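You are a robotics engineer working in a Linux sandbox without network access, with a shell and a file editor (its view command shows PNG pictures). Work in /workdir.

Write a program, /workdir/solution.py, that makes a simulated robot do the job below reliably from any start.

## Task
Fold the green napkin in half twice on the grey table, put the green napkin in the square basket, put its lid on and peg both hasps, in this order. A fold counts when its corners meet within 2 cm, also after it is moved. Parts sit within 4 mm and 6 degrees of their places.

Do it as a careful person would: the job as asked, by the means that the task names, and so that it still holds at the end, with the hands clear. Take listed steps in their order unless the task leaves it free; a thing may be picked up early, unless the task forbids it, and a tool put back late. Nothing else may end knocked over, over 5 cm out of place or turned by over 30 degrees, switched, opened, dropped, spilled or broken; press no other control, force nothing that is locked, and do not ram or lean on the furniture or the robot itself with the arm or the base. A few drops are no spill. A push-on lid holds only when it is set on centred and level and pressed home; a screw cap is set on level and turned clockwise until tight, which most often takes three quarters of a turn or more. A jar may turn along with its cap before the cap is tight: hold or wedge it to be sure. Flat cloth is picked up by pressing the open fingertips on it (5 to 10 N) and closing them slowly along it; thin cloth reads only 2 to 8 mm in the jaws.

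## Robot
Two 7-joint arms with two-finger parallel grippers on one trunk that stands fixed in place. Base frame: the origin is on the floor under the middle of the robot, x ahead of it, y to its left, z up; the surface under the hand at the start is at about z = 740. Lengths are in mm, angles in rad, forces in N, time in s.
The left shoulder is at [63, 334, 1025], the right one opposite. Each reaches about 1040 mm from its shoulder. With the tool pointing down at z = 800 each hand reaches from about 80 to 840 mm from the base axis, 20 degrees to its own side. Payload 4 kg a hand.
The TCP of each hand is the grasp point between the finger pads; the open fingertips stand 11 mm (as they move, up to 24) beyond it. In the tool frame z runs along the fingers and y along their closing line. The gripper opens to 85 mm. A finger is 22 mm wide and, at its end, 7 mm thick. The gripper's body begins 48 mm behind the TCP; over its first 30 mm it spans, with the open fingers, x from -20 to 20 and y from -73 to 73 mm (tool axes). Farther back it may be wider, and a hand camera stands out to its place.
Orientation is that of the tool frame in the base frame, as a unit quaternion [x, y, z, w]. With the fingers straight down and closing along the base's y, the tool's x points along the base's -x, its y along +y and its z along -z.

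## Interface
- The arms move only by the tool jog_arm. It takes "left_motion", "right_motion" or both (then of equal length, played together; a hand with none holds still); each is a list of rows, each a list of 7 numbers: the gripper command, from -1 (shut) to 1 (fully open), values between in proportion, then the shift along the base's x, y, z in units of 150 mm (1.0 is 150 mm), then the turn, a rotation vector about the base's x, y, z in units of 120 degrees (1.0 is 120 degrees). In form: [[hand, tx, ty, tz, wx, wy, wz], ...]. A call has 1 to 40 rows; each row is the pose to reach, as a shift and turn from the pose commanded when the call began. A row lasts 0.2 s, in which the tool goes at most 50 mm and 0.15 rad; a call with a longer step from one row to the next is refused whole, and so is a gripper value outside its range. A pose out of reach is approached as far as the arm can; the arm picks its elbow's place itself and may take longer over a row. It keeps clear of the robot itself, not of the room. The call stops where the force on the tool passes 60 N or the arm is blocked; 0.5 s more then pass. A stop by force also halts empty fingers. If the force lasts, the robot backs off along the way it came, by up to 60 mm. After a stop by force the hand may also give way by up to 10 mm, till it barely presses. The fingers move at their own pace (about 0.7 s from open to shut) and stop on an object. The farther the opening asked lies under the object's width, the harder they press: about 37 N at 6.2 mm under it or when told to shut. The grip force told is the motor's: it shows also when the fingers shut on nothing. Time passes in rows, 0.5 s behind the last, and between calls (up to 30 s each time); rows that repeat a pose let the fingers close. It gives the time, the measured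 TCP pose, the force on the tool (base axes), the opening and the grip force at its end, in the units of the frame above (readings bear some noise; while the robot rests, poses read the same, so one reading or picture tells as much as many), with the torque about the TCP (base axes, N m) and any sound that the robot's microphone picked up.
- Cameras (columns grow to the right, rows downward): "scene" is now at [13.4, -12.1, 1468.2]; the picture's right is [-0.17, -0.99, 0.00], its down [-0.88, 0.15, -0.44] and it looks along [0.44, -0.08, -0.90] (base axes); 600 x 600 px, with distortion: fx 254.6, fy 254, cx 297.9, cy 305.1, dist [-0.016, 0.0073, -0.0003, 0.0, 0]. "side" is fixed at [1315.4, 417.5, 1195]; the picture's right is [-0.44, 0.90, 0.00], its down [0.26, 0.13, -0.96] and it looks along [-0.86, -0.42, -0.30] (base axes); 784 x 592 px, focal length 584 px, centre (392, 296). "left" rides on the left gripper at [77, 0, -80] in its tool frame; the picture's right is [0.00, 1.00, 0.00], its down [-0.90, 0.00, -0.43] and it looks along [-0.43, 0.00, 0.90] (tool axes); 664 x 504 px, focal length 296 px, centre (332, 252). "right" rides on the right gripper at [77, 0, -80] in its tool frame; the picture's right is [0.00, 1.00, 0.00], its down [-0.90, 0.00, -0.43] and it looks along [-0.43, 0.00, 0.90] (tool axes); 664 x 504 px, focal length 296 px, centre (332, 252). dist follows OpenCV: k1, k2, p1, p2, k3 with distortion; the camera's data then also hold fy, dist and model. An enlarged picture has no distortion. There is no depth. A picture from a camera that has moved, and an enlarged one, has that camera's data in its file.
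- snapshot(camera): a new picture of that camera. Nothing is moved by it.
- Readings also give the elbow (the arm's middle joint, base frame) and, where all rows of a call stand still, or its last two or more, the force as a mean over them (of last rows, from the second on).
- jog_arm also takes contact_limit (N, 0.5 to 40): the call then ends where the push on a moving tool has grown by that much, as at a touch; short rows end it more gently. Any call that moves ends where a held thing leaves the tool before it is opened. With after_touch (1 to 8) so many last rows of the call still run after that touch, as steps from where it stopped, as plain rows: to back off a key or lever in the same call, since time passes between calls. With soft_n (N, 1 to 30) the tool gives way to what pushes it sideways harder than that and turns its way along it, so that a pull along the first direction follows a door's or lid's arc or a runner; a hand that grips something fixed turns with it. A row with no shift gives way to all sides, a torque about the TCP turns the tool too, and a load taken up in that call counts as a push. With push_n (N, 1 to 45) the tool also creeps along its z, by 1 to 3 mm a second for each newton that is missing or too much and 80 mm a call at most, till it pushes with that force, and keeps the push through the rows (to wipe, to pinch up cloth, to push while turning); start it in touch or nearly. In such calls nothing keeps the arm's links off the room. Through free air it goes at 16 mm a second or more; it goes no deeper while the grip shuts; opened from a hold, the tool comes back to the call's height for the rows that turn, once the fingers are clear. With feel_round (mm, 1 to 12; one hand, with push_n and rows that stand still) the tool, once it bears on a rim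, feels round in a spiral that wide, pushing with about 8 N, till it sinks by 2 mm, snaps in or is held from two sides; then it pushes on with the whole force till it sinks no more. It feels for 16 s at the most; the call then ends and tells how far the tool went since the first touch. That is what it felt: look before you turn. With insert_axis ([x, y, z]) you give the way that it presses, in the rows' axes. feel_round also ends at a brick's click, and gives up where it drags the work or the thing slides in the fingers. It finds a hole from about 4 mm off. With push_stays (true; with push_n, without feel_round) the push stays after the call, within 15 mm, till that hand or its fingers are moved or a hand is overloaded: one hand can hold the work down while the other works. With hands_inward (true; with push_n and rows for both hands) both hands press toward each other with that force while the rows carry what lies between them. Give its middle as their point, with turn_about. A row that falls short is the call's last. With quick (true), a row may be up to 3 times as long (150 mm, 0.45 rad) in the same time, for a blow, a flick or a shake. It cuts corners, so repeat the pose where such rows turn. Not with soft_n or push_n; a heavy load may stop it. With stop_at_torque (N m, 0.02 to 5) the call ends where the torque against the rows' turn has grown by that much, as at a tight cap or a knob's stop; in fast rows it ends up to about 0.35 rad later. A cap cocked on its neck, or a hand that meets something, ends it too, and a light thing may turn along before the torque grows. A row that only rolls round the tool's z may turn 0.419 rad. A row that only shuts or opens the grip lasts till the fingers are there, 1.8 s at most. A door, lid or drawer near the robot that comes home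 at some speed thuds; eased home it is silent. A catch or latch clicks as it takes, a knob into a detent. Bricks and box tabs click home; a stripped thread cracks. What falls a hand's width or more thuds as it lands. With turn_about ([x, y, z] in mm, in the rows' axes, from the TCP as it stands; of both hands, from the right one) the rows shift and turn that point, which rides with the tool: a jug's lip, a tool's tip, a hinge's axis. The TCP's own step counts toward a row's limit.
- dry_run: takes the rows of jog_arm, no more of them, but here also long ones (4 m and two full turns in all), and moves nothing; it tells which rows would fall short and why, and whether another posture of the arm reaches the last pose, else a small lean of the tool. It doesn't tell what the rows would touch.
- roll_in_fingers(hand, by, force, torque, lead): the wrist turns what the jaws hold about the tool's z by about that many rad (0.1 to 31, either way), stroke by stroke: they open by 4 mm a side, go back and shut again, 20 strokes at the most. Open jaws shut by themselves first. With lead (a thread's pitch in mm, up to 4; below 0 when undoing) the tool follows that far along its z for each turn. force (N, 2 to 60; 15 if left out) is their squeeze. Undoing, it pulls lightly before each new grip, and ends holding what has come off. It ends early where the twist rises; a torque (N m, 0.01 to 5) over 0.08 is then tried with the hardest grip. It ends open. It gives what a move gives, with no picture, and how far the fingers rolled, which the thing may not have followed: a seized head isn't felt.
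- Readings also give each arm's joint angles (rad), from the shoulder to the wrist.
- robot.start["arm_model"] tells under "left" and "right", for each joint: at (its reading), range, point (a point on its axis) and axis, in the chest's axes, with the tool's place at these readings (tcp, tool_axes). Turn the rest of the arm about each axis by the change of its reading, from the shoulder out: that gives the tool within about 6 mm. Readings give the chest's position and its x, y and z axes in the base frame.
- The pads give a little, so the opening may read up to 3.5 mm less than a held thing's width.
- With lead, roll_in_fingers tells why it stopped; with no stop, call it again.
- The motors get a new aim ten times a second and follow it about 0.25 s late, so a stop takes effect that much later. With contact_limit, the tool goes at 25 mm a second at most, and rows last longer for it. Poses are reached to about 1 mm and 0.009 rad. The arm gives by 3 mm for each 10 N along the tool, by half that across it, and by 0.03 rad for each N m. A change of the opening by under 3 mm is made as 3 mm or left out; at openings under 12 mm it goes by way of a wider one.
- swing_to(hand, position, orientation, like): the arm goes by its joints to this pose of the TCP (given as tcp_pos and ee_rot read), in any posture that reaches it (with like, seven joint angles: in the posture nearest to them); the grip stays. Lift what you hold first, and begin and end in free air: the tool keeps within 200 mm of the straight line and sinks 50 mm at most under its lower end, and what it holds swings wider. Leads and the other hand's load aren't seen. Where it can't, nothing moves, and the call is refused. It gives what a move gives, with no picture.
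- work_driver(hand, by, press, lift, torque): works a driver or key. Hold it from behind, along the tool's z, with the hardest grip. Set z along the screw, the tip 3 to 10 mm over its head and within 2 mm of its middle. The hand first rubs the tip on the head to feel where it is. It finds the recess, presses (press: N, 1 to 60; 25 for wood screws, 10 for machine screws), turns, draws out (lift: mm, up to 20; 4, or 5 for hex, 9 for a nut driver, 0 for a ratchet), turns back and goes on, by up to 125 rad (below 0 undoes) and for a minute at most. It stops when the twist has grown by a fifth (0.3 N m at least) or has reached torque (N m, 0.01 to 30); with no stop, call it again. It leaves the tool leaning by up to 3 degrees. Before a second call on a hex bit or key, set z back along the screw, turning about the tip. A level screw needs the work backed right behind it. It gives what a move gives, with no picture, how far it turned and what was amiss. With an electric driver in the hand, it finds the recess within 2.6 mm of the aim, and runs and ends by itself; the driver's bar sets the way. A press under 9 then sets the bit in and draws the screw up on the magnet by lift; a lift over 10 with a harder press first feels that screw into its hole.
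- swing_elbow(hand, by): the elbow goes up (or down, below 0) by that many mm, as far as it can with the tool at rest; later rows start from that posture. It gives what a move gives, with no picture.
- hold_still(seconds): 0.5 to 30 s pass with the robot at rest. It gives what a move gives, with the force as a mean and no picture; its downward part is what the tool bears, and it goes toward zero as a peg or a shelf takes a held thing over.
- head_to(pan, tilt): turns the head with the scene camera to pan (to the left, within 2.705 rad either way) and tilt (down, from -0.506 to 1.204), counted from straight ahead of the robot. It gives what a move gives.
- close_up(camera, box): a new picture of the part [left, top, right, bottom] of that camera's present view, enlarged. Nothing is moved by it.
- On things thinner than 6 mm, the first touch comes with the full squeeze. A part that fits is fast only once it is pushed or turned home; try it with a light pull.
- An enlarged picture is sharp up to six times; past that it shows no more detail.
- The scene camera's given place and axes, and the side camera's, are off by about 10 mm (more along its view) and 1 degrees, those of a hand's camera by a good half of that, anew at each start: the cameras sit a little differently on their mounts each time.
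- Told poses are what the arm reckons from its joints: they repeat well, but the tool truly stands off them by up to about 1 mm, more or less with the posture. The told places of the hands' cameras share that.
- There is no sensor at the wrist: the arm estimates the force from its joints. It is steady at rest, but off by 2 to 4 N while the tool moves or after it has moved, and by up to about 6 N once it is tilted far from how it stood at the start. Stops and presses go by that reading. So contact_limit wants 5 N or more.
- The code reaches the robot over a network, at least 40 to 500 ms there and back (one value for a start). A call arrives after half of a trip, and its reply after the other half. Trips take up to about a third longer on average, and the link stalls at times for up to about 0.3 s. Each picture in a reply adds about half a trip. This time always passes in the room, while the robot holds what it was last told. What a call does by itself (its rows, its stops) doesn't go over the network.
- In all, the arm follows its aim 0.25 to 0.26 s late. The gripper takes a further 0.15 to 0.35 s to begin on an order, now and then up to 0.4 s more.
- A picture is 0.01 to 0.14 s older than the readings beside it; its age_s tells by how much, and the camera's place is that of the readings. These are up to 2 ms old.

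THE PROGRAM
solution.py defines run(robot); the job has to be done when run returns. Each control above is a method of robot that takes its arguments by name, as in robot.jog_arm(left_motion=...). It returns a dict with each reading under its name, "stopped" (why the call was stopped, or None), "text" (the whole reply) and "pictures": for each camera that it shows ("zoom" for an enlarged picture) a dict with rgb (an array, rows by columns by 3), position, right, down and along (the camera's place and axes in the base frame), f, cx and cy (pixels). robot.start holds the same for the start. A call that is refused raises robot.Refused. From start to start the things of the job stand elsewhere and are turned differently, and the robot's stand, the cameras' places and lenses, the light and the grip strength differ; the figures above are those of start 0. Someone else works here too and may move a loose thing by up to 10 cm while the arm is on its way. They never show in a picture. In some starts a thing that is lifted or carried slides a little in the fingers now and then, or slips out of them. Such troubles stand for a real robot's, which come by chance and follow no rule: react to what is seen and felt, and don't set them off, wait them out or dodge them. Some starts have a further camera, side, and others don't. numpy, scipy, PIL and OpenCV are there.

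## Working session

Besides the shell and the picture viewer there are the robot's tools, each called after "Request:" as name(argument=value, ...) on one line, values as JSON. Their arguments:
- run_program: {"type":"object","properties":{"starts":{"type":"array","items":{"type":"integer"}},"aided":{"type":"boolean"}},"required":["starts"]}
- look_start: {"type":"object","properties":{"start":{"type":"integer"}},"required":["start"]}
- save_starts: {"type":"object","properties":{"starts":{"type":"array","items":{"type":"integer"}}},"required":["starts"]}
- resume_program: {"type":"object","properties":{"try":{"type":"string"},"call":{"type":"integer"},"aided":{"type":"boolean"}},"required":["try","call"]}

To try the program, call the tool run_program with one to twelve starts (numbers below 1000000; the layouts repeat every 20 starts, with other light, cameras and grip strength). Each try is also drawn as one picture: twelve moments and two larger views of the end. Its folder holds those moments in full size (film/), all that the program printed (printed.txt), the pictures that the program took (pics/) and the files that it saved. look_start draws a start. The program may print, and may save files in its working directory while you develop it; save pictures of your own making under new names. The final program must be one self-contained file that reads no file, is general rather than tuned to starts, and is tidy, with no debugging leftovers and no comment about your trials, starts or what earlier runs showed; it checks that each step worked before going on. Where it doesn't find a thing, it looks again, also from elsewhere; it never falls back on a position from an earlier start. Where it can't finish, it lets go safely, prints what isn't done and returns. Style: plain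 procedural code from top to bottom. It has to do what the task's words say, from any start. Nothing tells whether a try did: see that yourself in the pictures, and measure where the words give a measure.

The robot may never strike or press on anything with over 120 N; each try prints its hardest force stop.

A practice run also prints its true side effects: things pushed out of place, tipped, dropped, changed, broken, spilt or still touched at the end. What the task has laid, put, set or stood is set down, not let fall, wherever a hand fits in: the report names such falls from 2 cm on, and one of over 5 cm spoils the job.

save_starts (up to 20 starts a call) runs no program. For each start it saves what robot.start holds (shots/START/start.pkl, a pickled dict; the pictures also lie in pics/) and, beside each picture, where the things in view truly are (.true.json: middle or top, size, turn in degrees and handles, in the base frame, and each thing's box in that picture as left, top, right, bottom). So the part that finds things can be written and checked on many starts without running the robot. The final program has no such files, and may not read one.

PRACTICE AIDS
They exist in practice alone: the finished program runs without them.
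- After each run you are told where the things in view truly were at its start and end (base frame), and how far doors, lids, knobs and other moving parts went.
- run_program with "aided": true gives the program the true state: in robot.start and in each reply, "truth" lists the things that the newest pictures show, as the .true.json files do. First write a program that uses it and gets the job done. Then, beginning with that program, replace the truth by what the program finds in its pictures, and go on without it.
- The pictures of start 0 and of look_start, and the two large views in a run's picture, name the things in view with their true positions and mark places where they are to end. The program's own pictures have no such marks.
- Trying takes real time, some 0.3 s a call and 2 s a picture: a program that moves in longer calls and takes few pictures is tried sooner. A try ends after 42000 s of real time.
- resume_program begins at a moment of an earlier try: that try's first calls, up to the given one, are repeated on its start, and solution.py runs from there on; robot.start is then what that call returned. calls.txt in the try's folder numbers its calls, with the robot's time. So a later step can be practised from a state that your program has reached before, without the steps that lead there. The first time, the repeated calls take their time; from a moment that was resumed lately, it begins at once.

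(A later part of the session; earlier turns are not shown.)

```bash
cd /workdir; cat prog/a_base.py prog/e_fold.py
```

```text
"""Folds the green napkin twice, puts it in the square basket, puts the lid on and pegs both hasps.

Lengths are in mm in the base frame. The hand cameras do all the finding.
"""
import re

import cv2
import numpy as np
from scipy.ndimage import map_coordinates
from scipy.optimize import least_squares
from scipy.spatial.transform import Rotation

HANDS = ("left", "right")
SIDE = {"left": 1, "right": -1}
SHOULDER = {"left": np.array([60.0, 335.0, 1025.0]), "right": np.array([60.0, -335.0, 1025.0])}
UP = np.array([0.0, 0.0, 1.0])
TIP = 24.3            # from the TCP to the shut fingertips
WRIST = 309.5         # from the TCP back to the wrist's middle
TABLE_Z = 740.0
LID_Z = 752.0         # top of the lid on the table
RIM_Z = 800.0         # top of the basket
SHUT_Z = 804.0        # top of the lid on the basket
BASKET = 236.0        # side of the basket and of its lid
HASP = 135.0          # from their middle to a hasp's hole
NAPKIN = 352.0
CHECK = 47.5          # period of the napkin's pattern
CHECK_SHIFT = 14.75   # from the middle of a green check to the napkin's middle, either way
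CORNERS = np.array([[1, 1], [1, -1], [-1, -1], [-1, 1]])  # far left, far right, near right, near left

now = {}
grip = {"left": 85.0, "right": 85.0}
camera = {hand: dict(error=np.zeros(6), white=None) for hand in HANDS}
scene = {}
dice = np.random.default_rng(1)


class Failed(Exception):
    """A step that can't be finished."""


# ---------------------------------------------------------------- geometry

def at(xy, z):
    return np.array([xy[0], xy[1], z], float)


def unit(angle):
    return np.array([np.cos(angle), np.sin(angle)])


def axes_of(yaw):
    """Rows: the way along yaw and the way to its left."""
    return np.array([unit(yaw), unit(yaw + np.pi / 2)])


def heading(v):
    return np.arctan2(v[1], v[0])


def length(v):
    return np.linalg.norm(v, axis=-1)


def nearest(value, to, period):
    return to + (value - to + period / 2) % period - period / 2


def rectangle(centre, yaw, long, wide):
    return centre + CORNERS * (long / 2, wide / 2) @ axes_of(yaw)


def outlines(thing):
    """The square of the basket or the lid, and the strip that takes in its hasps."""
    return [rectangle(*thing, BASKET, BASKET), rectangle(*thing, 2 * HASP + 34, 44)]


def inside(polygon, point):
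    """How far the point lies inside the polygon; below 0 outside."""
    return cv2.pointPolygonTest(polygon.astype(np.float32), tuple(map(float, point)), True)


def area(polygon):
    return cv2.contourArea(polygon.astype(np.float32))


# ---------------------------------------------------------------- moving

def note(reply):
    now.update({key: value for key, value in reply.items() if key != "pictures"})
    return reply


def where(hand):
    return np.array(now[hand + "_tcp_pos"], float)


def facing(hand):
    return Rotation.from_quat(now[hand + "_ee_rot"])


def gap(hand):
    return now[hand + "_gripper_width"]


def tip_of(hand):
    return where(hand) + TIP * facing(hand).apply(UP)


def yaw_of(hand):
    return heading(facing(hand).apply([1, 0, 0]))


def leaning(lean):
    return Rotation.from_rotvec([-lean[1], lean[0], 0])


def tool(yaw, lean=(0, 0)):
    """Fingers down, the camera toward yaw, the wrist leaning by lean (rad along x and y)."""
    return leaning(lean) * Rotation.from_euler("xz", [np.pi, yaw])


def bearing(hand, xy):
    return heading(xy[:2] - SHOULDER[hand][:2])


def reaches(hand, pos, rot):
    return 272 < length(pos - WRIST * rot.apply(UP) - SHOULDER[hand]) < 718


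def pose(hand, tip, rot):
    """The pose with the shut fingertips at tip, leaning from rot only as far as the arm's reach needs."""
    wrist = tip - (TIP + WRIST) * rot.apply(UP) - SHOULDER[hand]
    away = unit(heading(wrist)) * (1 if length(wrist) < 500 else -1)
    for extra in np.arange(0, 1.2, 0.03):
        leant = leaning(extra * away) * rot
        if reaches(hand, tip - TIP * leant.apply(UP), leant):
            break
    return tip - TIP * leant.apply(UP), leant


def play(robot, tracks, cloth=False, **options):
    """Sends rows of (position, orientation, opening) for one hand or both, in as many calls as they need.

    Cloth that sags in the jaws reads like a thing that has left them, so with cloth that stop is passed over.
    """
    while True:
        for_first = [max(length(t[0][0] - where(h)) / 49, (t[0][1] * facing(h).inv()).magnitude() / 0.145) for h, t in tracks.items()]
        shares = np.linspace(0, 1, int(max(for_first)) + 2)[1:-1]
        for hand, track in tracks.items():
            pos, rot, width = track[0]
            turn = (rot * facing(hand).inv()).as_rotvec()
            track[:0] = [(where(hand) + s * (pos - where(hand)), Rotation.from_rotvec(s * turn) * facing(hand), width) for s in shares]
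        turned = np.max([[(rot * facing(h).inv()).magnitude() for _, rot, _ in t[:40]] for h, t in tracks.items()], axis=0)
        count = np.argmax(np.r_[turned > 2.8, True])
        motions = {hand + "_motion": [[float(np.clip(width / 42.5 - 1, -1, 1)), *((pos - where(hand)) / 150).tolist(),
                                       *((rot * facing(hand).inv()).as_rotvec() / np.radians(120)).tolist()]
                                      for pos, rot, width in track[:count]] for hand, track in tracks.items()}
        stopped = note(robot.jog_arm(**motions, **options))["stopped"]
        grip.update({hand: track[count - 1][2] for hand, track in tracks.items()})
        if stopped: log('stopped', stopped[:120])  #D
        if stopped and not (cloth and "left the tool" in stopped):
            return stopped
        if stopped:
            count = int(re.search(r"row (\d+)", stopped)[1])
        tracks = {hand: track[count:] for hand, track in tracks.items()}
        if not any(tracks.values()):
            return None


def move(robot, speed=230.0, **goals):
    """Goes through each hand's list of (position, orientation, opening); None or nothing keeps a value.

    The hands turn the way round that their wrists allow. Gives the reason of a stop, else None.
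    """
    options = {key: goals.pop(key) for key in list(goals) if key not in HANDS}
    state = {hand: (where(hand), facing(hand), grip[hand]) for hand in goals}
    tracks = {hand: [] for hand in goals}
    for leg in zip(*goals.values()):
        ends, turns, rows = {}, {}, 1
        for hand, goal in zip(goals, leg):
            ends[hand] = tuple(old if new is None else new for old, new in zip(state[hand], (*goal, None, None)))
            easy = tool(bearing(hand, (state[hand][0] + ends[hand][0]) / 2))
            turns[hand] = easy, (state[hand][1] * easy.inv()).as_rotvec(), (ends[hand][1] * easy.inv()).as_rotvec()
            rows = max(rows, length(ends[hand][0] - state[hand][0]) / (0.2 * speed), length(turns[hand][2] - turns[hand][1]) / 0.135)
        for hand, (easy, a, b) in turns.items():
            for s in np.linspace(0, 1, int(np.ceil(rows)) + 1)[1:]:
                tracks[hand].append((state[hand][0] + s * (ends[hand][0] - state[hand][0]), Rotation.from_rotvec(a + s * (b - a)) * easy, ends[hand][2]))
        state = ends
    stopped = play(robot, tracks, **options)
    short(state, stopped, options)  #D
    return stopped


def stand_ready(robot, hand):
    """Swings the arm up over the table with its elbow high, unless it stands so. In that posture the arms have most room."""
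    joints = now[hand + "_joint angles"]
    if joints[1] > 0.05 and abs(joints[2]) < 0.7 and abs(joints[4]) < 0.7:
        return
    log('SWING', hand, J(joints, 1))  #D
    pos, rot = np.array([530.0, SIDE[hand] * 310, 1060]), tool(0)
    if where(hand)[2] < 920:
        move(robot, **{hand: [pose(hand, at(tip_of(hand), 920), facing(hand))]})
    try:
        note(robot.swing_to(hand=hand, position=pos.tolist(), orientation=rot.as_quat().tolist(), like=[0, 0.4, 0, 1.4, 0, 1.3, 0]))
    except robot.Refused:
        log('REFUSED')  #D
        move(robot, **{hand: [(pos, rot)]})


def step_aside(robot, hand):
    move(robot, **{hand: [(at(where(hand), max(where(hand)[2], 930)),), (at((480, scene["lane"] + SIDE[hand] * 380), 1030), tool(0))]})


# ---------------------------------------------------------------- seeing

def corrected(pic, error):
    """The picture with its camera shifted (mm) and turned (rad) in its own axes."""
    axes = np.array([pic["right"], pic["down"], pic["along"]]).T
    right, down, along = (axes @ Rotation.from_rotvec(error[3:]).as_matrix()).T
    return dict(pic, position=pic["position"] + axes @ error[:3], right=right, down=down, along=along)


def white_in(pic):
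    """The colour that the grey table has in this picture."""
    rgb = pic["rgb"][:290].reshape(-1, 3) + 3.0
    ratios = rgb / rgb[:, 1:2]
    return np.median(ratios[(rgb[:, 1] > 70) & (np.abs(ratios - (0.93, 1, 1.05)) < 0.2).all(1)], axis=0)


def photo(robot, hand):
    pic = note(robot.snapshot(camera=hand))["pictures"][hand]
    keep(pic, hand)  #D
    if camera[hand]["white"] is None:
        camera[hand]["white"] = white_in(pic)
    return dict(corrected(pic, camera[hand]["error"]), white=camera[hand]["white"])


def look_down(robot, hand, xy, z, yaw=0.0):
    """A picture from straight above xy, which the open fingers leave free."""
    move(robot, **{hand: [pose(hand, at(xy - 55 * unit(yaw), z - TIP), tool(yaw, -0.2 * unit(yaw))) + (85,)]})
    return photo(robot, hand)


def project(pic, points):
    d = points - pic["position"]
    depth = np.maximum(d @ pic["along"], 1)
    return np.stack([pic["cx"] + pic["f"] * (d @ pic["right"]) / depth, pic["cy"] + pic["f"] * (d @ pic["down"]) / depth], -1)


def on_plane(pic, uv, z):
    rays = np.outer(uv[:, 0] - pic["cx"], pic["right"]) + np.outer(uv[:, 1] - pic["cy"], pic["down"]) + pic["f"] * np.asarray(pic["along"])
    return (pic["position"] + rays * ((z - pic["position"][2]) / rays[:, 2])[:, None])[:, :2]


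def top_view(pic, centre, half, z, step=1.0, yaw=0.0):
    """The picture laid on the level z round centre: rows along yaw, columns to its left."""
    steps = np.arange(-half, half + step / 2, step)
    xy = centre + np.stack(np.meshgrid(steps, steps, indexing="ij"), -1) @ axes_of(yaw)
    uv = project(pic, np.dstack([xy, np.full(xy.shape[:2], z)])).astype(np.float32) - 0.5
    return cv2.remap(pic["rgb"], uv[..., 0], uv[..., 1], cv2.INTER_LINEAR)


def tints(pic, *view):
    """Red and blue against green in a top view; both are 1 for the table and for whatever is too dark to tell."""
    rgb = (cv2.GaussianBlur(top_view(pic, *view).astype(np.float32), (0, 0), 1) + 3) / pic["white"]
    lit = rgb.max(2) > 28
    return np.where(lit, rgb[..., 0] / rgb[..., 1], 1), np.where(lit, rgb[..., 2] / rgb[..., 1], 1)


def disc(radius):
    return cv2.getStructuringElement(cv2.MORPH_ELLIPSE, (2 * radius + 1, 2 * radius + 1))


def opened(mask, radius):
    return cv2.morphologyEx(mask.astype(np.uint8), cv2.MORPH_OPEN, disc(radius))


def paint(shape, polygons):
    mask = np.zeros(shape, np.uint8)
    for polygon in polygons:
        cv2.fillConvexPoly(mask, cv2.convexHull(np.round(polygon[:, ::-1]).astype(np.int32)), 1)
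    return mask


def patches(mask, centre, step=1.0):
    """The outlines in the mask of a top view, the largest first."""
    contours = cv2.findContours(mask.astype(np.uint8), cv2.RETR_EXTERNAL, cv2.CHAIN_APPROX_NONE)[0]
    return sorted((centre + (c[:, 0, ::-1] - (len(mask) - 1) / 2) * step for c in contours), key=area, reverse=True)


def mount_error(pics, centre, z):
    """The shift and turn of a hand camera with which its pictures of a flat patterned thing agree best."""
    sift = cv2.SIFT_create(1500, contrastThreshold=0.01)
    found = []
    for pic in pics:
        keys, looks = sift.detectAndCompute(cv2.cvtColor(top_view(pic, centre, 200, z, 0.8), cv2.COLOR_RGB2GRAY), None)
        xy = (np.array([key.pt[::-1] for key in keys]) - 0.25) * 0.8 - 200 + centre
        uv = project(pic, np.c_[xy, np.full(len(xy), z)])
        seen = (uv > 8).all(1) & (uv < (656, 295)).all(1)
        found.append((uv[seen], xy[seen], looks[seen]))
    pairs = []
    for i, j in zip(*np.tril_indices(len(pics), -1)):
        best = cv2.BFMatcher().knnMatch(found[i][2], found[j][2], k=2)
        a, b = np.array([(p.queryIdx, p.trainIdx) for p, q in best if p.distance < 0.75 * q.distance], int).reshape(-1, 2).T
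        near = length(found[i][1][a] - found[j][1][b]) < 45
        pairs.append((i, j, found[i][0][a[near]], found[j][0][b[near]]))

    def misses(error):
        cams = [corrected(pic, error) for pic in pics]
        return np.concatenate([(on_plane(cams[i], a, z) - on_plane(cams[j], b, z)).ravel() for i, j, a, b in pairs])

    error = np.zeros(6)
    for scale in (6, 2, 0.5):
        error = least_squares(misses, error, loss="cauchy", f_scale=scale, x_scale=[1, 1, 1, 0.003, 0.003, 0.003]).x
    agree = length(misses(error).reshape(-1, 2)) < 1.5
    log('CAL', error.round(3).tolist(), agree.sum(), len(agree))  #D
    return error if agree.sum() > 60 and agree.mean() > 0.5 else None


# ---------------------------------------------------------------- folding the napkin and stowing it

def in_basket(u, v):
    """The place u ahead of the basket's middle and v to its left, along its walls."""
    centre, yaw = scene["basket"]
    return centre + (u, v) @ axes_of(nearest(yaw, 0, np.pi / 2))


def fold_across(robot, middles):
    """Lifts the napkin by the middles of its side edges and lays it down doubled, the fold nearest. Gives the hold."""
    across = unit(heading(middles[3] - middles[1]))
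    hold = two_hands(middles[3] - 19 * across, middles[1] + 19 * across)
    if not pinch(robot, hold, 52):
        return None
    see(robot, '1shut')  #D
    end, run = np.array([np.clip(in_basket(45, 300)[0] - 30, 440, 520), scene["lane"]]), V['run']
    carry(robot, [poses_of(hold, 770), poses_of(hold, 840)])
    bring(robot, hold, 840, end + (run, 0), np.pi / 2, 930, (-V['lean0'], 0))
    hold["span"] += 2
    see(robot, '1hang')  #D
    path = ((run - 5, 914, V['lean0']), (180, 890, max(V['lean0'], 0.1)), (85, 825, 0.35), (0, 753, V['lean1']))
    carry(robot, [poses_of(hold, z, (-lean, 0), middle=end + (x, 0)) for x, z, lean in path], speed=200)
    hold["middle"] = end
    if not holds_cloth(hold):
        let_go(robot, hold)
        return None
    return hold


def roll(robot, pivot, radius, angles):
    """The right hand carries its end of the fold round the fold's middle: from the right, low over the cloth, to the left."""
    poses = []
    for angle in angles:
        ray = np.array([np.sin(angle) * np.cos(V['tilt']), -np.cos(angle), np.sin(angle) * np.sin(V['tilt'])])
        down = np.array([np.tan(V['lean1']), 0, -1])
        down -= (down @ ray) * ray
        down /= length(down)
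        poses.append(pose("right", at(pivot, 786) + radius * ray + 33 * down, Rotation.from_matrix(np.c_[ray, np.cross(down, ray), down])))
    move(robot, cloth=True, speed=200, right=poses)


def fold_twice(robot, corners, middles, pattern, slack):
    """Makes both folds, the second only if the corners meet after the first. Gives how many were made."""
    set_order(corners)  #D
    hold = fold_across(robot, middles)
    if hold is None:
        return 0
    pivot, radius = hold["middle"] - (20, 0), hold["span"] / 2
    expected = hold["middle"] + (159, (corners[0] - middles[[1, 3]].mean(0)) @ unit(heading(middles[3] - middles[1])))
    set_free(robot, "left")
    move(robot, left=[pose("left", at(pivot + (130, 330), 940), tool(0, (0, 0.45))) + (85,)])
    pic = photo(robot, "left")
    under, contrast = on_pattern(pic, expected, 0, CORNERS[0] * NAPKIN / 2, pattern, TABLE_Z + 4)
    rims = patches(opened(cloth_in(pic, expected, 120, TABLE_Z + 3), 1), expected)
    beyond = rims[0].max(0) - under if rims else np.full(2, np.inf)
    log('FOLD1 under', J(under), 'off', J(under - expected), 'beyond', J(beyond), 'contrast %.2f' % contrast, truth('napkin'))  #D
    if contrast < 0.06 or length(under - expected) > 14 + slack or not -5 < beyond.min() <= beyond.max() < 17 + slack:
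        set_free(robot, "right")
        return 1
    roll(robot, pivot, radius, np.linspace(0, np.pi + V['over'], 25)[1:])
    set_free(robot, "right")
    move(robot, right=[pose("right", at(tip_of("right") - (0, 70, 0), 900), facing("right"))])
    return 2


def set_creases(robot, rim):
    """Presses the packet's two folded edges flat, so that its layers keep their places when it is moved."""
    outline = corners_of(rim)
    step_aside(robot, "left")
    for end, share in V['iron']:
        along = heading(outline[end] - outline[2])
        out = unit(along + np.pi / 2 * np.sign(end - 2))
        spot = outline[2] + share * (outline[end] - outline[2]) - 7 * out
        press(robot, one_hand("right", spot, nearest(heading(out), bearing("right", spot), np.pi)), 38, 11 * out, 8)
        if 'truth' in robot.start: photo(robot, 'right'); log('IRON', end, share, meet(), truth('napkin')[-6:])  #D


def corners_meet(pic, rim, ahead, pattern, level, slack):
    """Whether the outline is that of the folded packet, with no layer standing out far beyond the top one's corner."""
    outline = corners_of(rim, ahead)
    lie = lie_of(outline)
    top, contrast = on_pattern(pic, outline[0] - 8 * unit(lie + np.pi / 4), lie + np.pi, CORNERS[2] * NAPKIN / 2, pattern, level + 7)
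    share, near = area(rim) / (NAPKIN / 2) ** 2, rim[length(rim - top) < 50]
    log('PACKET share %.2f contrast %.2f' % (share, contrast), 'top', J(top), 'lie %.2f' % lie, 'tip %.0f' % inside(rim, top), 'beyond', J(((near - top) @ axes_of(lie).T).max(0)) if len(near) else None, meet(lie))  #D
    if not 0.8 < share < 1.25 or contrast < 0.06 or inside(rim, top) < -8 - slack:
        return False
    return length(((near - top) @ axes_of(lie).T).max(0)) < 18 + slack


def scoop(robot, rim):
    """Takes all four layers at the packet's closed corner: one finger pins them while the other raises the corner against it."""
    outline = corners_of(rim)
    inward = unit(heading(outline[0] - outline[2]))
    pinned = outline[2] + (((rim - outline[2]) @ inward).min() + 45) * inward
    hold = one_hand("right", pinned, heading(inward) - np.pi / 2)

    def at_opening(width):
        return poses_of(hold, TABLE_Z - shortening(width), middle=pinned - width / 2 * inward)["right"][:2]

    first, rot = at_opening(57)
    if not move(robot, right=[(first + z * UP, rot, 57) for z in (80, 40, 4)]):
        widths = np.r_[[57] * 4, np.linspace(57, 8, 13), 4, 0, 0, 0]
        rows = [(at_opening(max(width, 4))[0] - first + where("right"), rot, order) for width, order in zip(widths, np.r_[widths[1:], 0])]
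        play(robot, {"right": rows}, cloth=True, push_n=8)
        if gap("right") > 9:
            note(robot.hold_still(seconds=1))
    rep('SCOOP')  #D
    hold["middle"] = tip_of("right")[:2]
    if 1.8 < gap("right") < 15:
        return hold
    let_go(robot, hold)
    return None


def haul(robot, hold):
    """Draws the packet by its closed corner over the basket's left wall. The hand turns so that the rest always trails it."""
    trail = 110
    first, last = unit(hold["line"] - np.pi / 2), in_basket(0, 0) - in_basket(0, 1)
    start, gate = hold["middle"] - trail * first, in_basket(45, 235 + trail)
    knots = np.array([start, start + first * length(gate - start) / 4, gate - last * length(gate - start) / 4, gate])
    steps = [poses_of(hold, 765)]
    for s in np.linspace(0, 1, 21)[1:]:
        tail = np.array([(1 - s) ** 3, 3 * s * (1 - s) ** 2, 3 * s * s * (1 - s), s ** 3]) @ knots
        way = heading(np.array([(1 - s) ** 2, 2 * s * (1 - s), s * s]) @ np.diff(knots, axis=0))
        steps.append(poses_of(hold, 765 + 10 * s ** 4, middle=tail + trail * unit(way), line=way + np.pi / 2))
    see(robot, 'Tshut')  #D
    carry(robot, steps, speed=150)
    see(robot, 'Tgate')  #D
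    steps = []
    for u, v, z in V['path']:
        way = heading(in_basket(u, v) - tail)
        tail = in_basket(u, v) - trail * unit(way)
        steps.append(poses_of(hold, z, middle=in_basket(u, v), line=way + np.pi / 2))
    carry(robot, steps, speed=150)
    rep('HAULED')  #D
    stroke(robot, hold, [(at(unit(way) * w / 2, 0), w) for w in (14, 20, 20, 20)] + [(at(unit(way) * 10, z), 20) for z in (25, 50, 80, 120)])


def look_into_basket(robot):
    """The picture and the outline of the cloth that lies in the basket or over its wall, or None for that."""
    pic = locate(robot, "right", "basket", RIM_Z, 2) or photo(robot, "right")
    centre = scene["basket"][0]
    rims = patches(opened(cloth_in(pic, centre, 200, TABLE_Z + 12), 2), centre)
    return pic, rims[0] if rims and area(rims[0]) > 0.05 * NAPKIN ** 2 else None


def fetch_out(robot, rim):
    """Takes the napkin out of the basket by its top layer and draws it out on the table."""
    for inset in (0, 15, 30):
        spots = np.array([in_basket(u, v) for u in range(-60, 61, 10) for v in range(-60, 61, 10)])
        spot = max(spots, key=lambda spot: min(inside(rim, spot), 38 + inset) + 0.1 * (spot @ (1, 1)))
        hold = one_hand("right", spot, 0.0)
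        if pinch(robot, hold, 50, TABLE_Z + 7):
            step_aside(robot, "left")
            carry(robot, [poses_of(hold, 900), poses_of(hold, 1120, middle=spot + (-40, 60))])
            hold["middle"] = spot + (-40, 60)
            draw_out(robot, hold, -1, 1120)
            return
    raise Failed("the napkin lies badly in the basket and could not be taken out")


def stow_napkin(robot):
    """Folds the napkin and puts it in the basket; begins again wherever its corners do not meet."""
    liking = None
    for attempt in range(V['attempts']):
        slack = min(attempt, 3) + V['slack']
        corners, middles, pattern = flatten(robot, liking)
        folds = fold_twice(robot, corners, middles, pattern, slack)
        liking = toward((1, 0), 200 if folds == 1 else 0)
        if folds < 2:
            continue
        locate_basket(robot)
        hold = None
        for look in range(4):
            rim, views = survey(robot, 85)
            if not corners_meet(views["left"], rim, 0, pattern, TABLE_Z, slack + 10 * (look == 0)):
                break
            if look == 0:
                set_creases(robot, rim)
                continue
            move(robot, left=[pose("left", at((540, scene["lane"] + 300), 1000), tool(0, (0, 0.5)))])
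            hold = scoop(robot, rim)
            if hold:
                break
        if not hold:
            plan = tip_hold(rim, unit(np.pi / 4), (45, 85))
            if now['t'] > V['limit'] or attempt == V['attempts'] - 1 or V.get('once'): return  #D
            if plan:
                spread(robot, *plan)
            continue
        haul(robot, hold)
        pic, rim = look_into_basket(robot)
        if rim is not None:
            walls, yaw = outlines(scene["basket"])[0], nearest(scene["basket"][1], 0, np.pi / 2)
            if corners_meet(pic, rim, yaw, pattern, TABLE_Z + 5, slack) and min(inside(walls, point) for point in rim[::10]) > -3:
                return
            if now['t'] > V['limit'] or attempt == V['attempts'] - 1 or V.get('once'): return  #D
            fetch_out(robot, rim)
        clear_lane(robot)
    raise Failed("the napkin's corners would not stay together")
```

```bash
cd /workdir; cat prog/b_see.py prog/c_things.py
```

```text
# ---------------------------------------------------------------- finding the basket, the lid and the pegs

def is_tan(red, blue):
    return (red > 0.98) & (red < 1.8) & (blue > 0.48) & (blue < 0.85) & (red - blue > 0.2)


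def is_brown(red, blue):
    return (red > 1.3) & (red < 1.85) & (red + blue > 2.1)


def plaited_in(pic, guess, top):
    """Fits a plaited square at the level top. Gives its (middle, way to a hasp), its side and the share of its edge seen."""
    red, blue = tints(pic, guess, 320, top)
    tan = cv2.GaussianBlur(is_tan(red, blue).astype(np.float32), (0, 0), 2.5)
    best = -np.inf
    for yaw in np.radians(np.arange(0, 90, 3)):
        inner, edge, outer = (paint((131, 131), [rectangle(65, yaw, side / 3, side / 3)]).astype(np.float32) for side in (190, BASKET, 275))
        scores = cv2.matchTemplate(tan[2::3, 2::3], 2 * edge - inner - outer, cv2.TM_CCORR)
        if scores.max() > best:
            best, fit = scores.max(), [*(3 * np.array(np.unravel_index(scores.argmax(), scores.shape)) + 197), yaw, BASKET]

    def misses(fit):
        along = np.r_[-110:-25:4, 26:111:4]
        points = np.concatenate([fit[:2] + np.c_[np.full(len(along), fit[3] / 2), along] @ axes_of(fit[2] + k * np.pi / 2) for k in range(4)])
        return map_coordinates(tan, points.T, order=1) - 0.5

    fit = least_squares(misses, fit, loss="cauchy", f_scale=0.15, x_scale=[1, 1, 0.01, 1]).x
    brown = is_brown(red, blue)
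    hasps = [(paint(brown.shape, [rectangle(fit[:2], yaw, 2 * HASP + 34, 34)]) & brown).sum() for yaw in (fit[2], fit[2] + np.pi / 2)]
    yaw = nearest(fit[2] + np.argmax(hasps) * np.pi / 2, 0, np.pi)
    return (guess + fit[:2] - 320, yaw), fit[3], np.mean(np.abs(misses(fit)) < 0.25)


def is_red(red, blue):
    return (red > 1.8) & (blue > 0.72)


def middle_of(patch):
    moments = cv2.moments(patch.astype(np.float32))
    return np.array([moments["m10"], moments["m01"]]) / moments["m00"]


def knob_in(pic, guess, z):
    """The middle of the round brown patch that has plaiting all round it, or None."""
    red, blue = tints(pic, guess, 160, z, 0.5)
    for patch in patches(opened(is_brown(red, blue), 8), guess, 0.5):
        if 250 < area(patch) < 1300:
            ring = 2 * (middle_of(patch) + 34 * unit(np.arange(0, 2 * np.pi, 0.2)).T - guess + 160)
            if map_coordinates(is_tan(red, blue).astype(float), ring.T, order=0).mean() > 0.85:
                return middle_of(patch)
    return None


def pegs_in(pic, centre, half, z):
    """For each red peg, the middle of its head at the level z and the way from there to the end of its shank."""
    red, blue = tints(pic, centre, half, z, 0.5)
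    pegs = []
    for patch in patches(opened(is_red(red, blue), 4), centre, 0.5):
        if 250 < area(patch) < 1300:
            points = middle_of(patch) + np.mgrid[-20:20:0.7, -20:20:0.7].reshape(2, -1).T
            depths = np.array([inside(patch, point) for point in points])
            head = points[depths > depths.max() - 1].mean(0)
            reach = length(patch - head)
            pegs.append((head, patch[reach > reach.max() - 2].mean(0) - head))
    return pegs


# ---------------------------------------------------------------- finding the napkin

def cloth_in(pic, centre, half, z):
    """The green checks and the yellow stripes between them in a top view."""
    red, blue = tints(pic, centre, half, z)
    green = opened((red < 0.68) & (blue < 0.93), 1)
    yellow = blue < np.where(red > 1.1, 0.5, 0.68)
    return (green > 0) | (yellow & (cv2.dilate(green, disc(26)) > 0))


def edge_line(rim, a, b):
    """A point and the direction of the outline's straight edge that runs from near a to near b."""
    along, across = axes_of(heading(b - a))
    near = rim[((rim - a) @ along > 25) & ((rim - b) @ along < -25) & (np.abs((rim - a) @ across) < 25)]
    if len(near) < 20:
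        return a, along
    vx, vy, x, y = cv2.fitLine(near.astype(np.float32), cv2.DIST_HUBER, 1, 0.01, 0.01).ravel()
    return np.array([x, y]), np.array([vx, vy])


def crossing(a, b):
    return a[0] + a[1] * np.linalg.lstsq(np.c_[a[1], -b[1]], b[0] - a[0], rcond=None)[0][0]


def corners_of(rim, ahead=0.0):
    """The corners of a four-sided outline, in the order of CORNERS for one who looks along ahead."""
    centre, size, angle = cv2.minAreaRect(rim.astype(np.float32))
    yaw = nearest(np.radians(angle), ahead, np.pi / 2)
    box = rectangle(np.array(centre), yaw, *(size if abs(np.cos(yaw - np.radians(angle))) > 0.5 else size[::-1]))
    edges = [edge_line(rim, box[i - 1], box[i]) for i in range(4)]
    return np.array([crossing(edges[i], edges[(i + 1) % 4]) for i in range(4)])


def lie_of(corners):
    """The way from the near edge to the far one."""
    ahead, left = CORNERS.T @ corners
    return heading(ahead + (left[1], -left[0]))


def on_pattern(pic, guess, yaw, spot, pattern, z):
    """Finds a spot of the napkin, counted from its middle along yaw and across, by the checks beside it.

    The checks repeat, so the guess must be right within half of their period. Gives the place and their contrast.
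    """
    count = 48
    wave = np.exp(2j * np.pi * (np.arange(count) - (count - 1) / 2) / count)
    inset = 34 * spot / (NAPKIN / 2)
    for _ in range(2):
        red = tints(pic, guess - inset @ axes_of(yaw), CHECK * (count - 1) / count / 2, z, CHECK / count, yaw)[0]
        stripes = -np.array([red.mean(1) @ wave, red.mean(0) @ wave]) / count
        green = np.angle(stripes) * CHECK / (2 * np.pi) - inset
        guess = guess + nearest(green + pattern + spot, 0, CHECK) @ axes_of(yaw)
    return guess, np.abs(stripes).min()


# ---------------------------------------------------------------- looking round, and making room

def find_plaited(robot, hand, top):
    """The middle of the outermost plaited thing on this hand's side of the table."""
    for x, y in ((540, 260), (440, 420), (660, 380), (560, 80)):
        centre = np.array([x, SIDE[hand] * y])
        tan = opened(is_tan(*tints(look_down(robot, hand, centre, 1090), centre, 420, top, 2)), 2)
        found = [middle_of(cv2.convexHull(patch.astype(np.float32))) for patch in patches(tan, centre, 2) if 0.4 < area(patch) / BASKET ** 2 < 2]
        if found:
            return max(found, key=lambda middle: SIDE[hand] * middle[1])
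    raise Failed("the lid or the basket is not in sight")


def calibrate(robot):
    """Finds the lid and the basket, and from several views of them how the hand cameras sit on their mounts."""
    for _ in range(3):
        scene.update(lid=(find_plaited(robot, "left", LID_Z), 0), basket=(find_plaited(robot, "right", RIM_Z), 0))
        targets = {"left": (scene["lid"][0], LID_Z), "right": (scene["basket"][0], TABLE_Z + 5)}
        pics = {hand: [] for hand in HANDS}
        for x, y, z, yaw in ((-70, 0, 1030, 0), (0, 70, 960, -1.2), (30, 0, 900, 0), (0, -70, 960, 1.3)):
            move(robot, **{h: [pose(h, at(targets[h][0] + (x, SIDE[h] * y), z), tool(SIDE[h] * yaw))] for h in HANDS})
            for hand in HANDS:
                pics[hand].append(corrected(photo(robot, hand), np.zeros(6)))
        errors = {hand: mount_error(pics[hand], *targets[hand]) for hand in HANDS}
        if all(error is not None for error in errors.values()):
            for hand in HANDS:
                camera[hand]["error"] = errors[hand]
            return
    raise Failed("the hand cameras' views do not agree")


def locate(robot, hand, name, top, looks=5):
    """Finds the basket or the lid anew from above. Gives the picture if it lies level with its top at that height."""
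    guess, yaw = scene[name]
    for look in range(looks):
        pic = look_down(robot, hand, guess, 1075, nearest(yaw, 0, np.pi / 2))
        thing, side, seen = plaited_in(pic, guess, top)
        log('LOCATE', name, top, J(thing[0], 1), '%.1f side %.1f seen %.2f' % (np.degrees(thing[1]), side, seen), truth(name))  #D
        if seen > 0.3:
            guess, yaw = scene[name] = thing
        else:
            guess = scene[name][0] + 130 * unit(2.1 * look)
        if seen > 0.75 and abs(side - BASKET - 2) < 5 and length(guess - pic["position"][:2]) < 50:
            return pic
    return None


def locate_basket(robot):
    pic = locate(robot, "right", "basket", RIM_Z)
    if pic is None:
        raise Failed("the basket is not in sight")
    return pic


def holes():
    centre, yaw = scene["lid"]
    return [centre + side * HASP * unit(yaw) for side in (-1, 1)]


def loose_pegs(robot, count):
    """Looks round the basket till it has seen so many pegs that are not in a hasp."""
    found = []
    for shift in ((-200, 0), (-200, 200), (-200, -180), (0, 250), (0, 0), (200, 100), (200, -150), (0, -250), (0, 500)):
        centre = scene["basket"][0] + shift
        for head, _ in pegs_in(look_down(robot, "right", centre, 1040), centre, 280, TABLE_Z + 34):
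            if all(length(head - other) > 32 for other in found + holes()):
                found.append(head)
        if len(found) >= count:
            log('PEGS', J(found), truth('peg'))  #D
            return found
    raise Failed("a peg is not in sight")


def carry_lid(robot, hand, xy, yaw, top):
    """Takes the lid by its knob and sets it down at xy and yaw with its top at that height. Tells if it came to rest there."""
    centre, turn = scene["lid"][0], nearest(yaw - scene["lid"][1], 0, np.pi)
    facing_first = (bearing(hand, centre) + bearing(hand, xy) - turn) / 2
    knob = knob_in(look_down(robot, hand, centre, 940, facing_first), centre, LID_Z + 22)
    log('KNOB', None if knob is None else J(knob - centre, 1))  #D
    if knob is None or length(knob - centre) > 25:
        scene["lid"] = (centre if knob is None else knob, scene["lid"][1])
        return False
    knob = centre if length(knob - centre) < 4 else knob
    move(robot, **{hand: [(at(knob, 870), tool(facing_first), 50)]})
    move(robot, contact_limit=6, **{hand: [(at(knob, LID_Z + 14),)]})
    move(robot, **{hand: [(where(hand) + 8 * UP,), (None, None, 0)]})
    taken = where(hand)[2]
    rep('knob', [hand])  #D
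    down = False
    if 20 < gap(hand) < 30:
        level = TIP + 5 + top
        high = max(taken, level) + 25
        move(robot, **{hand: [(at(knob, high),), (at(xy, high), tool(facing_first + turn))]})
        down = gap(hand) > 20 and set_down(robot, hand, xy, level)
        if top > LID_Z and gap(hand) > 20 and not down:
            move(robot, **{hand: [(at(where(hand), high),), (at(knob, high), tool(facing_first)), (at(knob, taken + 12),)]})
            set_down(robot, hand, knob, taken)
        scene["lid"] = (where(hand)[:2], scene["lid"][1] + yaw_of(hand) - facing_first)
    move(robot, **{hand: [(None, None, 55), (at(where(hand), 900),)]})
    return down


def set_down(robot, hand, xy, level):
    """Lowers what the hand holds till it bears, and feels it home if that is above the level. Tells if it got there."""
    move(robot, contact_limit=6, **{hand: [(at(xy, level - 8),)]})
    rep('touch %.1f' % (where(hand)[2] - level), [hand])  #D
    for _ in range(2):
        if where(hand)[2] < level + 2.2 or where(hand)[2] > level + 28 or level < RIM_Z:
            break
        play(robot, {hand: [(where(hand), facing(hand), 0)] * 3}, push_n=9, feel_round=4, insert_axis=[0, 0, -1])
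        play(robot, {hand: [(where(hand) + 3 * UP, facing(hand), 0)]})
        move(robot, contact_limit=6, **{hand: [(at(where(hand), level - 8),)]})
        rep('felt %.1f' % (where(hand)[2] - level), [hand])  #D
    return where(hand)[2] < level + 2.2


def shift_lid(robot, hand, xy, yaw, will_do):
    """Moves the lid on the table toward xy and yaw, till its place will do."""
    for _ in range(5):
        if locate(robot, hand, "lid", LID_Z, 3) and will_do(scene["lid"]):
            return
        carry_lid(robot, hand, xy, yaw, LID_Z)
    raise Failed("the lid could not be moved")


def clear_lane(robot):
    """Sets a lane for the napkin beside the basket and the pegs, and moves the lid out of it."""
    locate_basket(robot)
    pegs = np.array(loose_pegs(robot, 2))
    scene["near"] = min(scene.get("near", np.inf), pegs[:, 0].min() - 25)
    scene["lane"] = lane = max(np.vstack(outlines(scene["basket"]))[:, 1].max(), pegs[:, 1].max() + 30) + 215
    shift_lid(robot, "left", np.array([max(scene["lid"][0][0], 420), lane + 215 + BASKET / 2]), 0,
              lambda lid: np.vstack(outlines(lid))[:, 1].min() > lane + 205)
```

```bash
cd /workdir; cat prog/d_cloth.py
```

```text
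# ---------------------------------------------------------------- handling cloth

def two_hands(left, right):
    """A hold: the middle of two fingertip places, their span and their line from right to left. The cameras face outward."""
    return dict(hands=HANDS, middle=(left + right) / 2, span=length(left - right), line=nearest(heading(left - right), np.pi / 2, 2 * np.pi), turned=["right"])


def one_hand(hand, spot, yaw):
    return dict(hands=(hand,), middle=spot, span=0, line=yaw, turned=[])


def poses_of(hold, z, lean=(0, 0), width=None, **changes):
    """Each hand's pose in a hold, with its fingertips at the height z."""
    hold = {**hold, **changes}
    poses = {}
    for hand in hold["hands"]:
        out = SIDE[hand] * unit(hold["line"]) * (hold["span"] > 0)
        rot = tool(hold["line"] + np.pi * (hand in hold["turned"]), lean + 0.03 * out)
        poses[hand] = pose(hand, at(hold["middle"] + hold["span"] / 2 * out, z), rot) + (width,)
    return poses


def carry(robot, steps, **options):
    return move(robot, cloth=True, **{hand: [poses[hand] for poses in steps] for hand in steps[0]}, **options)


def bring(robot, hold, z, middle, line, top, lean=(0, 0)):
    """Lifts the held cloth from z to top while it turns and goes to its new place."""
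    carry(robot, [poses_of(hold, z + (top - z) * rise, s * np.array(lean), middle=hold["middle"] + s * (middle - hold["middle"]),
                           line=hold["line"] + s * (line - hold["line"])) for s, rise in ((0.25, 0.4), (0.5, 0.75), (0.75, 1), (1, 1))])
    hold.update(middle=middle, line=line)


def stroke(robot, hold, rows, **options):
    """Both hands alike: rows of a shift from where they stand and an opening."""
    return play(robot, {h: [(where(h) + shift, facing(h), width) for shift, width in rows] for h in hold["hands"]}, cloth=True, **options)


def shortening(width):
    """How much the fingertips draw back at this opening."""
    return 57.15 - np.sqrt(57.15 ** 2 - (width / 2 - 5) ** 2)


def holds_cloth(hold):
    return min(map(gap, hold["hands"])) > 1.3


def let_go(robot, hold):
    """Lowers whatever is held to the table, opens and rises."""
    move(robot, cloth=True, **{h: [pose(h, at(tip_of(h), TABLE_Z + 22), tool(yaw_of(h))), (None, None, 50), (None,), pose(h, at(tip_of(h), 860), tool(yaw_of(h)))]
                               for h in hold["hands"]})


def pinch(robot, hold, width, level=TABLE_Z):
    """Presses the open fingertips on the cloth, gathers a ridge between them and takes hold of it."""
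    steps = [poses_of(hold, z, width=width) for z in (level + 90, level + 4 - shortening(width))]
    if carry(robot, steps) or any(length(where(hand) - goal[0]) > 25 for hand, goal in steps[1].items()):
        stroke(robot, hold, [(40 * UP, width), (80 * UP, width)])
        return False
    stroke(robot, hold, [(0 * UP, w) for w in np.r_[[width] * 4, np.linspace(width, 14, int((width - 14) / 6) + 1)]], push_n=9)
    stroke(robot, hold, [(8 * UP, 17)])
    stroke(robot, hold, [(0 * UP, 0)])
    if max(map(gap, hold["hands"])) > 9:
        note(robot.hold_still(seconds=1))
    rep('PINCH')  #D
    if not holds_cloth(hold):
        let_go(robot, hold)
        return False
    return True


def set_free(robot, hand):
    """Opens a little and draws the fingers back along themselves, so that the cloth stays as it lies."""
    back = -45 * facing(hand).apply(UP)
    move(robot, speed=120, **{hand: [(None, None, 22), (None,), (where(hand) + back,), pose(hand, tip_of(hand) + back + 50 * UP, tool(yaw_of(hand)))]})


# ---------------------------------------------------------------- spreading the napkin

def survey(robot, aside=0.0):
    """The napkin's outline as both hands see it from above the lane, and their pictures."""
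    for shift in [(0, aside)] * 3 + [(150, 0), (0, -200), (0, 200), (-120, 0)]:
        centre = np.array([480, scene["lane"]]) + shift
        for hand in HANDS:
            stand_ready(robot, hand)
        move(robot, **{h: [pose(h, at(centre + (0, SIDE[h] * 130), 1026), tool(SIDE[h] * np.pi / 2)) + (50,)] for h in HANDS})
        views = {hand: photo(robot, hand) for hand in HANDS}
        cloth, other = np.zeros((2, 661, 661), bool)
        for hand, half in (("left", np.s_[:, 330:]), ("right", np.s_[:, :330])):
            red, blue = tints(views[hand], centre, 330, LID_Z)
            other[half] = (opened(is_tan(red, blue), 14) | opened(is_red(red, blue), 6))[half]
            cloth[half] = cloth_in(views[hand], centre, 330, TABLE_Z + 1)[half]
        if any(np.abs(patch[:, 1] - scene["lane"]).min() < 185 and patch[:, 0].max() > scene["near"] for patch in patches(other, centre)):
            log('INTRUDER')  #D
            clear_lane(robot)
            continue
        rims = patches(opened(cloth, 1), centre)
        if rims and area(rims[0]) > 0.1 * NAPKIN ** 2:
            return rims[0], views
    raise Failed("the napkin is not in sight")


def sides_of(rim, liking):
    """Pairs of the outline's tips with the way out across them, the likeliest edge of the napkin first."""
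    tips = cv2.approxPolyDP(cv2.convexHull(rim.astype(np.float32)), 8, True)[:, 0]
    sides = []
    for i, j in zip(*np.triu_indices(len(tips), 1)):
        a, b = sorted((tips[i], tips[j]), key=lambda tip: -tip[1])
        way = unit(heading(a - b) + np.pi / 2)
        way *= np.sign(way @ (a - rim.mean(0)))
        bulge = ((rim - a) @ way).max()
        dent = -min(0, *(inside(rim, point) for point in np.linspace(a, b, 12)))
        crooked = [np.mean([abs(inside(rim, tip - s * way)) for s in (25, 50, 75, 100, 125)]) for tip in (a, b)]
        score = min(length(a - b), NAPKIN - 14) - 1.2 * bulge - 0.6 * dent - 1.5 * np.minimum(crooked, 25).sum() + dice.normal(0, 6)
        score = a @ unit(0.95) + b @ unit(-0.95) if liking is None else score + liking(way)
        if 150 < length(a - b) < NAPKIN + 31:
            sides.append((score, a, b, way, max(crooked) + bulge < 14))
    return [side[1:] for side in sorted(sides, key=lambda side: -side[0])]


def pinch_spots(rim, line, footprint):
    """For each hand the places that it reaches with both fingers on the cloth and clear of the basket and the lid."""
    origin, axes = rim.mean(0), axes_of(line)
    cloth = cv2.fillPoly(np.zeros((601, 601), np.uint8), [np.round((rim - origin) @ axes.T + 300)[:, ::-1].astype(np.int32)], 1)
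    blocked = paint(cloth.shape, [(polygon - origin) @ axes.T + 300 for polygon in outlines(scene["lid"]) + outlines(scene["basket"])])
    fits = cv2.erode(cloth, np.ones(footprint, np.uint8)) > cv2.dilate(blocked, np.ones((75, 135), np.uint8))
    spots = origin + (np.argwhere(fits) - 300) @ axes
    return {h: spots[(spots[:, 0] > scene["near"] + 32) & (np.abs(length(spots - SHOULDER[h][:2]) - 488) < 224)] for h in HANDS}


def edge_hold(rim, liking):
    """A hold on the two ends of an edge, and whether that edge will face ahead (1) or back (-1)."""
    for a, b, way, clean in sides_of(rim, liking):
        spots = pinch_spots(rim, heading(a - b), (27, 75) if clean else (17, 65))
        if not all(map(len, spots.values())):
            continue
        for tips in sorted([(a, b), (b, a)], key=lambda tips: (tips[1] - tips[0]) @ (0.6 * np.sign(way[1]), 1)):
            found = np.array([spots[hand][length(spots[hand] - tip).argmin()] for hand, tip in zip(HANDS, tips)])
            hold = two_hands(*found)
            inward = {h for h, spot in zip(HANDS, found) if np.pi / 2 + SIDE[h] * (hold["line"] - np.pi / 2 - bearing(h, spot)) > 2.7}
            hold["turned"] = inward ^ {"right"}
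            if length(found - tips).max() < 105 and hold["span"] > (190 if inward else 130) and np.sin(hold["line"]) > -0.35:
                return hold, np.sign(way @ unit(hold["line"] - np.pi / 2))
    return None


def tip_hold(rim, way, footprint=(17, 65)):
    """A hold for one hand on the cloth's farthest part along way, and whether that faces ahead or back."""
    spots = pinch_spots(rim, np.pi / 2, footprint)
    for hand in HANDS[::1 if rim.mean(0)[1] + 100 * way[1] > 0 else -1]:
        if len(spots[hand]):
            hold = one_hand(hand, spots[hand][np.argmax(spots[hand] @ way)], np.pi / 2)
            return dict(hold, turned=["right"]), np.sign(way[0])
    return None


def away_from_fold(rim):
    """The way in from the outline's longest side, which in a doubled napkin is likely its fold."""
    tips = cv2.approxPolyDP(cv2.convexHull(rim.astype(np.float32)), 15, True)[:, 0]
    i = length(tips - np.roll(tips, 1, 0)).argmax()
    way = unit(heading(tips[i] - tips[i - 1]) + np.pi / 2)
    return way * np.sign(way @ (rim.mean(0) - tips[i]))


def draw_out(robot, hold, ahead, z):
    """Hangs the held napkin up, pulls its edge taut and draws it out flat along the lane.

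    Drawn ahead by two hands, it first hangs down before the table, whose edge strips curled corners open.
    """
    lane, near = scene["lane"], scene["near"]
    start, end = (325, 725) if ahead > 0 else (max(near + 495, 780), max(near + 95, 355))
    path = [(start + ahead * 45, 1055), (start + ahead * 125, 1010)]
    if ahead > 0 and hold["span"]:
        start, end = np.clip(near - 70, 150, 235), max(near + 280, 635)
        path = [(start, 970), (start + 65, 915), (start + 165, 835), (start + 265, 780)]
    hold["span"] *= 0.98
    carry(robot, [poses_of(hold, z)])
    bring(robot, hold, z, np.array([start, lane]), np.pi / 2, 1090)
    if hold["span"]:
        carry(robot, [poses_of(hold, 1090, span=345)], contact_limit=5)
        hold["span"] = length(tip_of("left") - tip_of("right")) - 5
    path += [(end, 770), (end, 760), (end - ahead * 18, 745)]
    carry(robot, [poses_of(hold, z, middle=np.array([x, lane])) for x, z in path], speed=200)
    rep('laid')  #D
    rows = [(0, 0)] * 3 + [(w / 2, w) for w in (14, 23, 32, 41, 50)] + [(40, 50), (55, 50), (70, 50)]
    stroke(robot, hold, [(np.array([ahead * x, 0, 0]), w) for x, w in rows], push_n=6)
    stroke(robot, hold, [(25 * UP, 50), (60 * UP, 50)])


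def spread(robot, hold, ahead):
    log('HOLD', hold['hands'], J(hold['middle']), 'span %.0f line %.2f' % (hold['span'], hold['line']), hold['turned'], ahead)  #D
    for idle in set(HANDS) - set(hold["hands"]):
        step_aside(robot, idle)
    if not pinch(robot, hold, 50):
        return False
    draw_out(robot, hold, ahead, 800)
    return True


def press(robot, hold, width, slant, thickness):
    """Brings the fingertips down on the cloth at a slant and presses, which sets a fold or takes a curl out."""
    path = ((45, 1), (15, 1), (2, 0))
    if not carry(robot, [poses_of(hold, TABLE_Z + thickness + z - shortening(max(width, 4)), width=width, middle=hold["middle"] - s * slant) for z, s in path]):
        stroke(robot, hold, [(0 * UP, width)] * 4, push_n=9)
    rep('PRESS', hold['hands'])  #D
    stroke(robot, hold, [(20 * UP, width), (45 * UP, width)])


def four_sided(rim):
    """The corners of the outline if it is about the square of the whole napkin, else None."""
    corners = corners_of(rim)
    sides = length(corners - np.roll(corners, 1, 0)) - NAPKIN
    stray = max(abs(inside(rim, point)) for i in range(4) for point in np.linspace(corners[i - 1], corners[i], 21)[3:-3])
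    log('SHAPE area %.2f' % (area(rim) / NAPKIN ** 2), J(sides), 'stray %.0f' % stray, truth('napkin'))  #D
    return corners if np.abs(sides).max() < 24 and stray < 10 else None


def read_pattern(views, corners):
    """By the checks: where the napkin's corners and the middles of its edges belong, and how its pattern lies."""
    spots = np.r_[CORNERS, (CORNERS + np.roll(CORNERS, -1, 0)) / 2]
    guesses = np.r_[corners, (corners + np.roll(corners, -1, 0)) / 2]
    readings = []
    for pattern in CORNERS * CHECK_SHIFT:
        places = np.array([on_pattern(views["left" if spot[1] > 0 else "right"], guess, lie_of(corners), spot * NAPKIN / 2, pattern, TABLE_Z + 2)[0]
                           for guess, spot in zip(guesses, spots)])
        readings.append((np.abs(places - guesses).sum(), places[:4], places[4:], pattern))
    return min(readings, key=lambda reading: reading[0])[1:]


def toward(way, bonus):
    return lambda out: bonus * (out @ way > 0.8)


def flatten(robot, liking):
    """Spreads the napkin till it lies flat with its corners out. Gives its corners, its edges' middles and its pattern."""
    shares, turned, curled = [], False, False
    for _ in range(30):
        if now['t'] > V['limit']: raise Failed('time')  #D
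        rim, views = survey(robot)
        outline = four_sided(rim)
        if outline is not None:
            corners, middles, pattern = read_pattern(views, outline)
            missing = np.array([-inside(rim, point) for point in np.r_[corners, middles]])
            sides = length(corners - np.roll(corners, 1, 0))
            skew = length(corners[0] - corners[2]) - length(corners[1] - corners[3])
            log('FLAT missing', J(missing), 'sides', J(sides), 'skew %.0f' % skew, J(corners), J(pattern))  #D
            if np.abs(missing[4:]).max() < 8 and missing[:4].max() > 9:
                far, side = CORNERS[missing[:4].argmax()]
                liking, curled = toward((0, side) if far > 0 else (1, 0), 200), True
            elif np.abs(missing).max() < 9:
                if curled:
                    inward = (corners.mean(0) - corners) * 0.05
                    press(robot, two_hands(corners[3] + inward[3], corners[2] + inward[2]), 0, np.zeros(2), 2)
                    curled = False
                    continue
                if skew < -3 and not turned:
                    liking, turned = toward((0, 1 if scene["lane"] < 0 else -1), 200), True
                elif sides.min() > NAPKIN - 15 and np.abs(corners[:, 1] - scene["lane"]).max() < 212:
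                    return corners, middles, pattern
        shares.append(area(rim) / NAPKIN ** 2)
        plan = None
        if len(shares) >= 3 and max(shares[-3:]) < 0.58 and min(shares[-2:]) > 0.37:
            plan, shares = tip_hold(rim, away_from_fold(rim), (71, 111)), []
        plan = plan or edge_hold(rim, liking) or tip_hold(rim, unit(dice.uniform(-np.pi, np.pi)))
        if plan and spread(robot, *plan):
            liking = toward((plan[1], 0), -70)
        elif plan and (liking or len(shares) > 1):
            liking = toward(plan[1] * unit(plan[0]["line"] - np.pi / 2), -100)
    raise Failed("the napkin would not lie flat")
```

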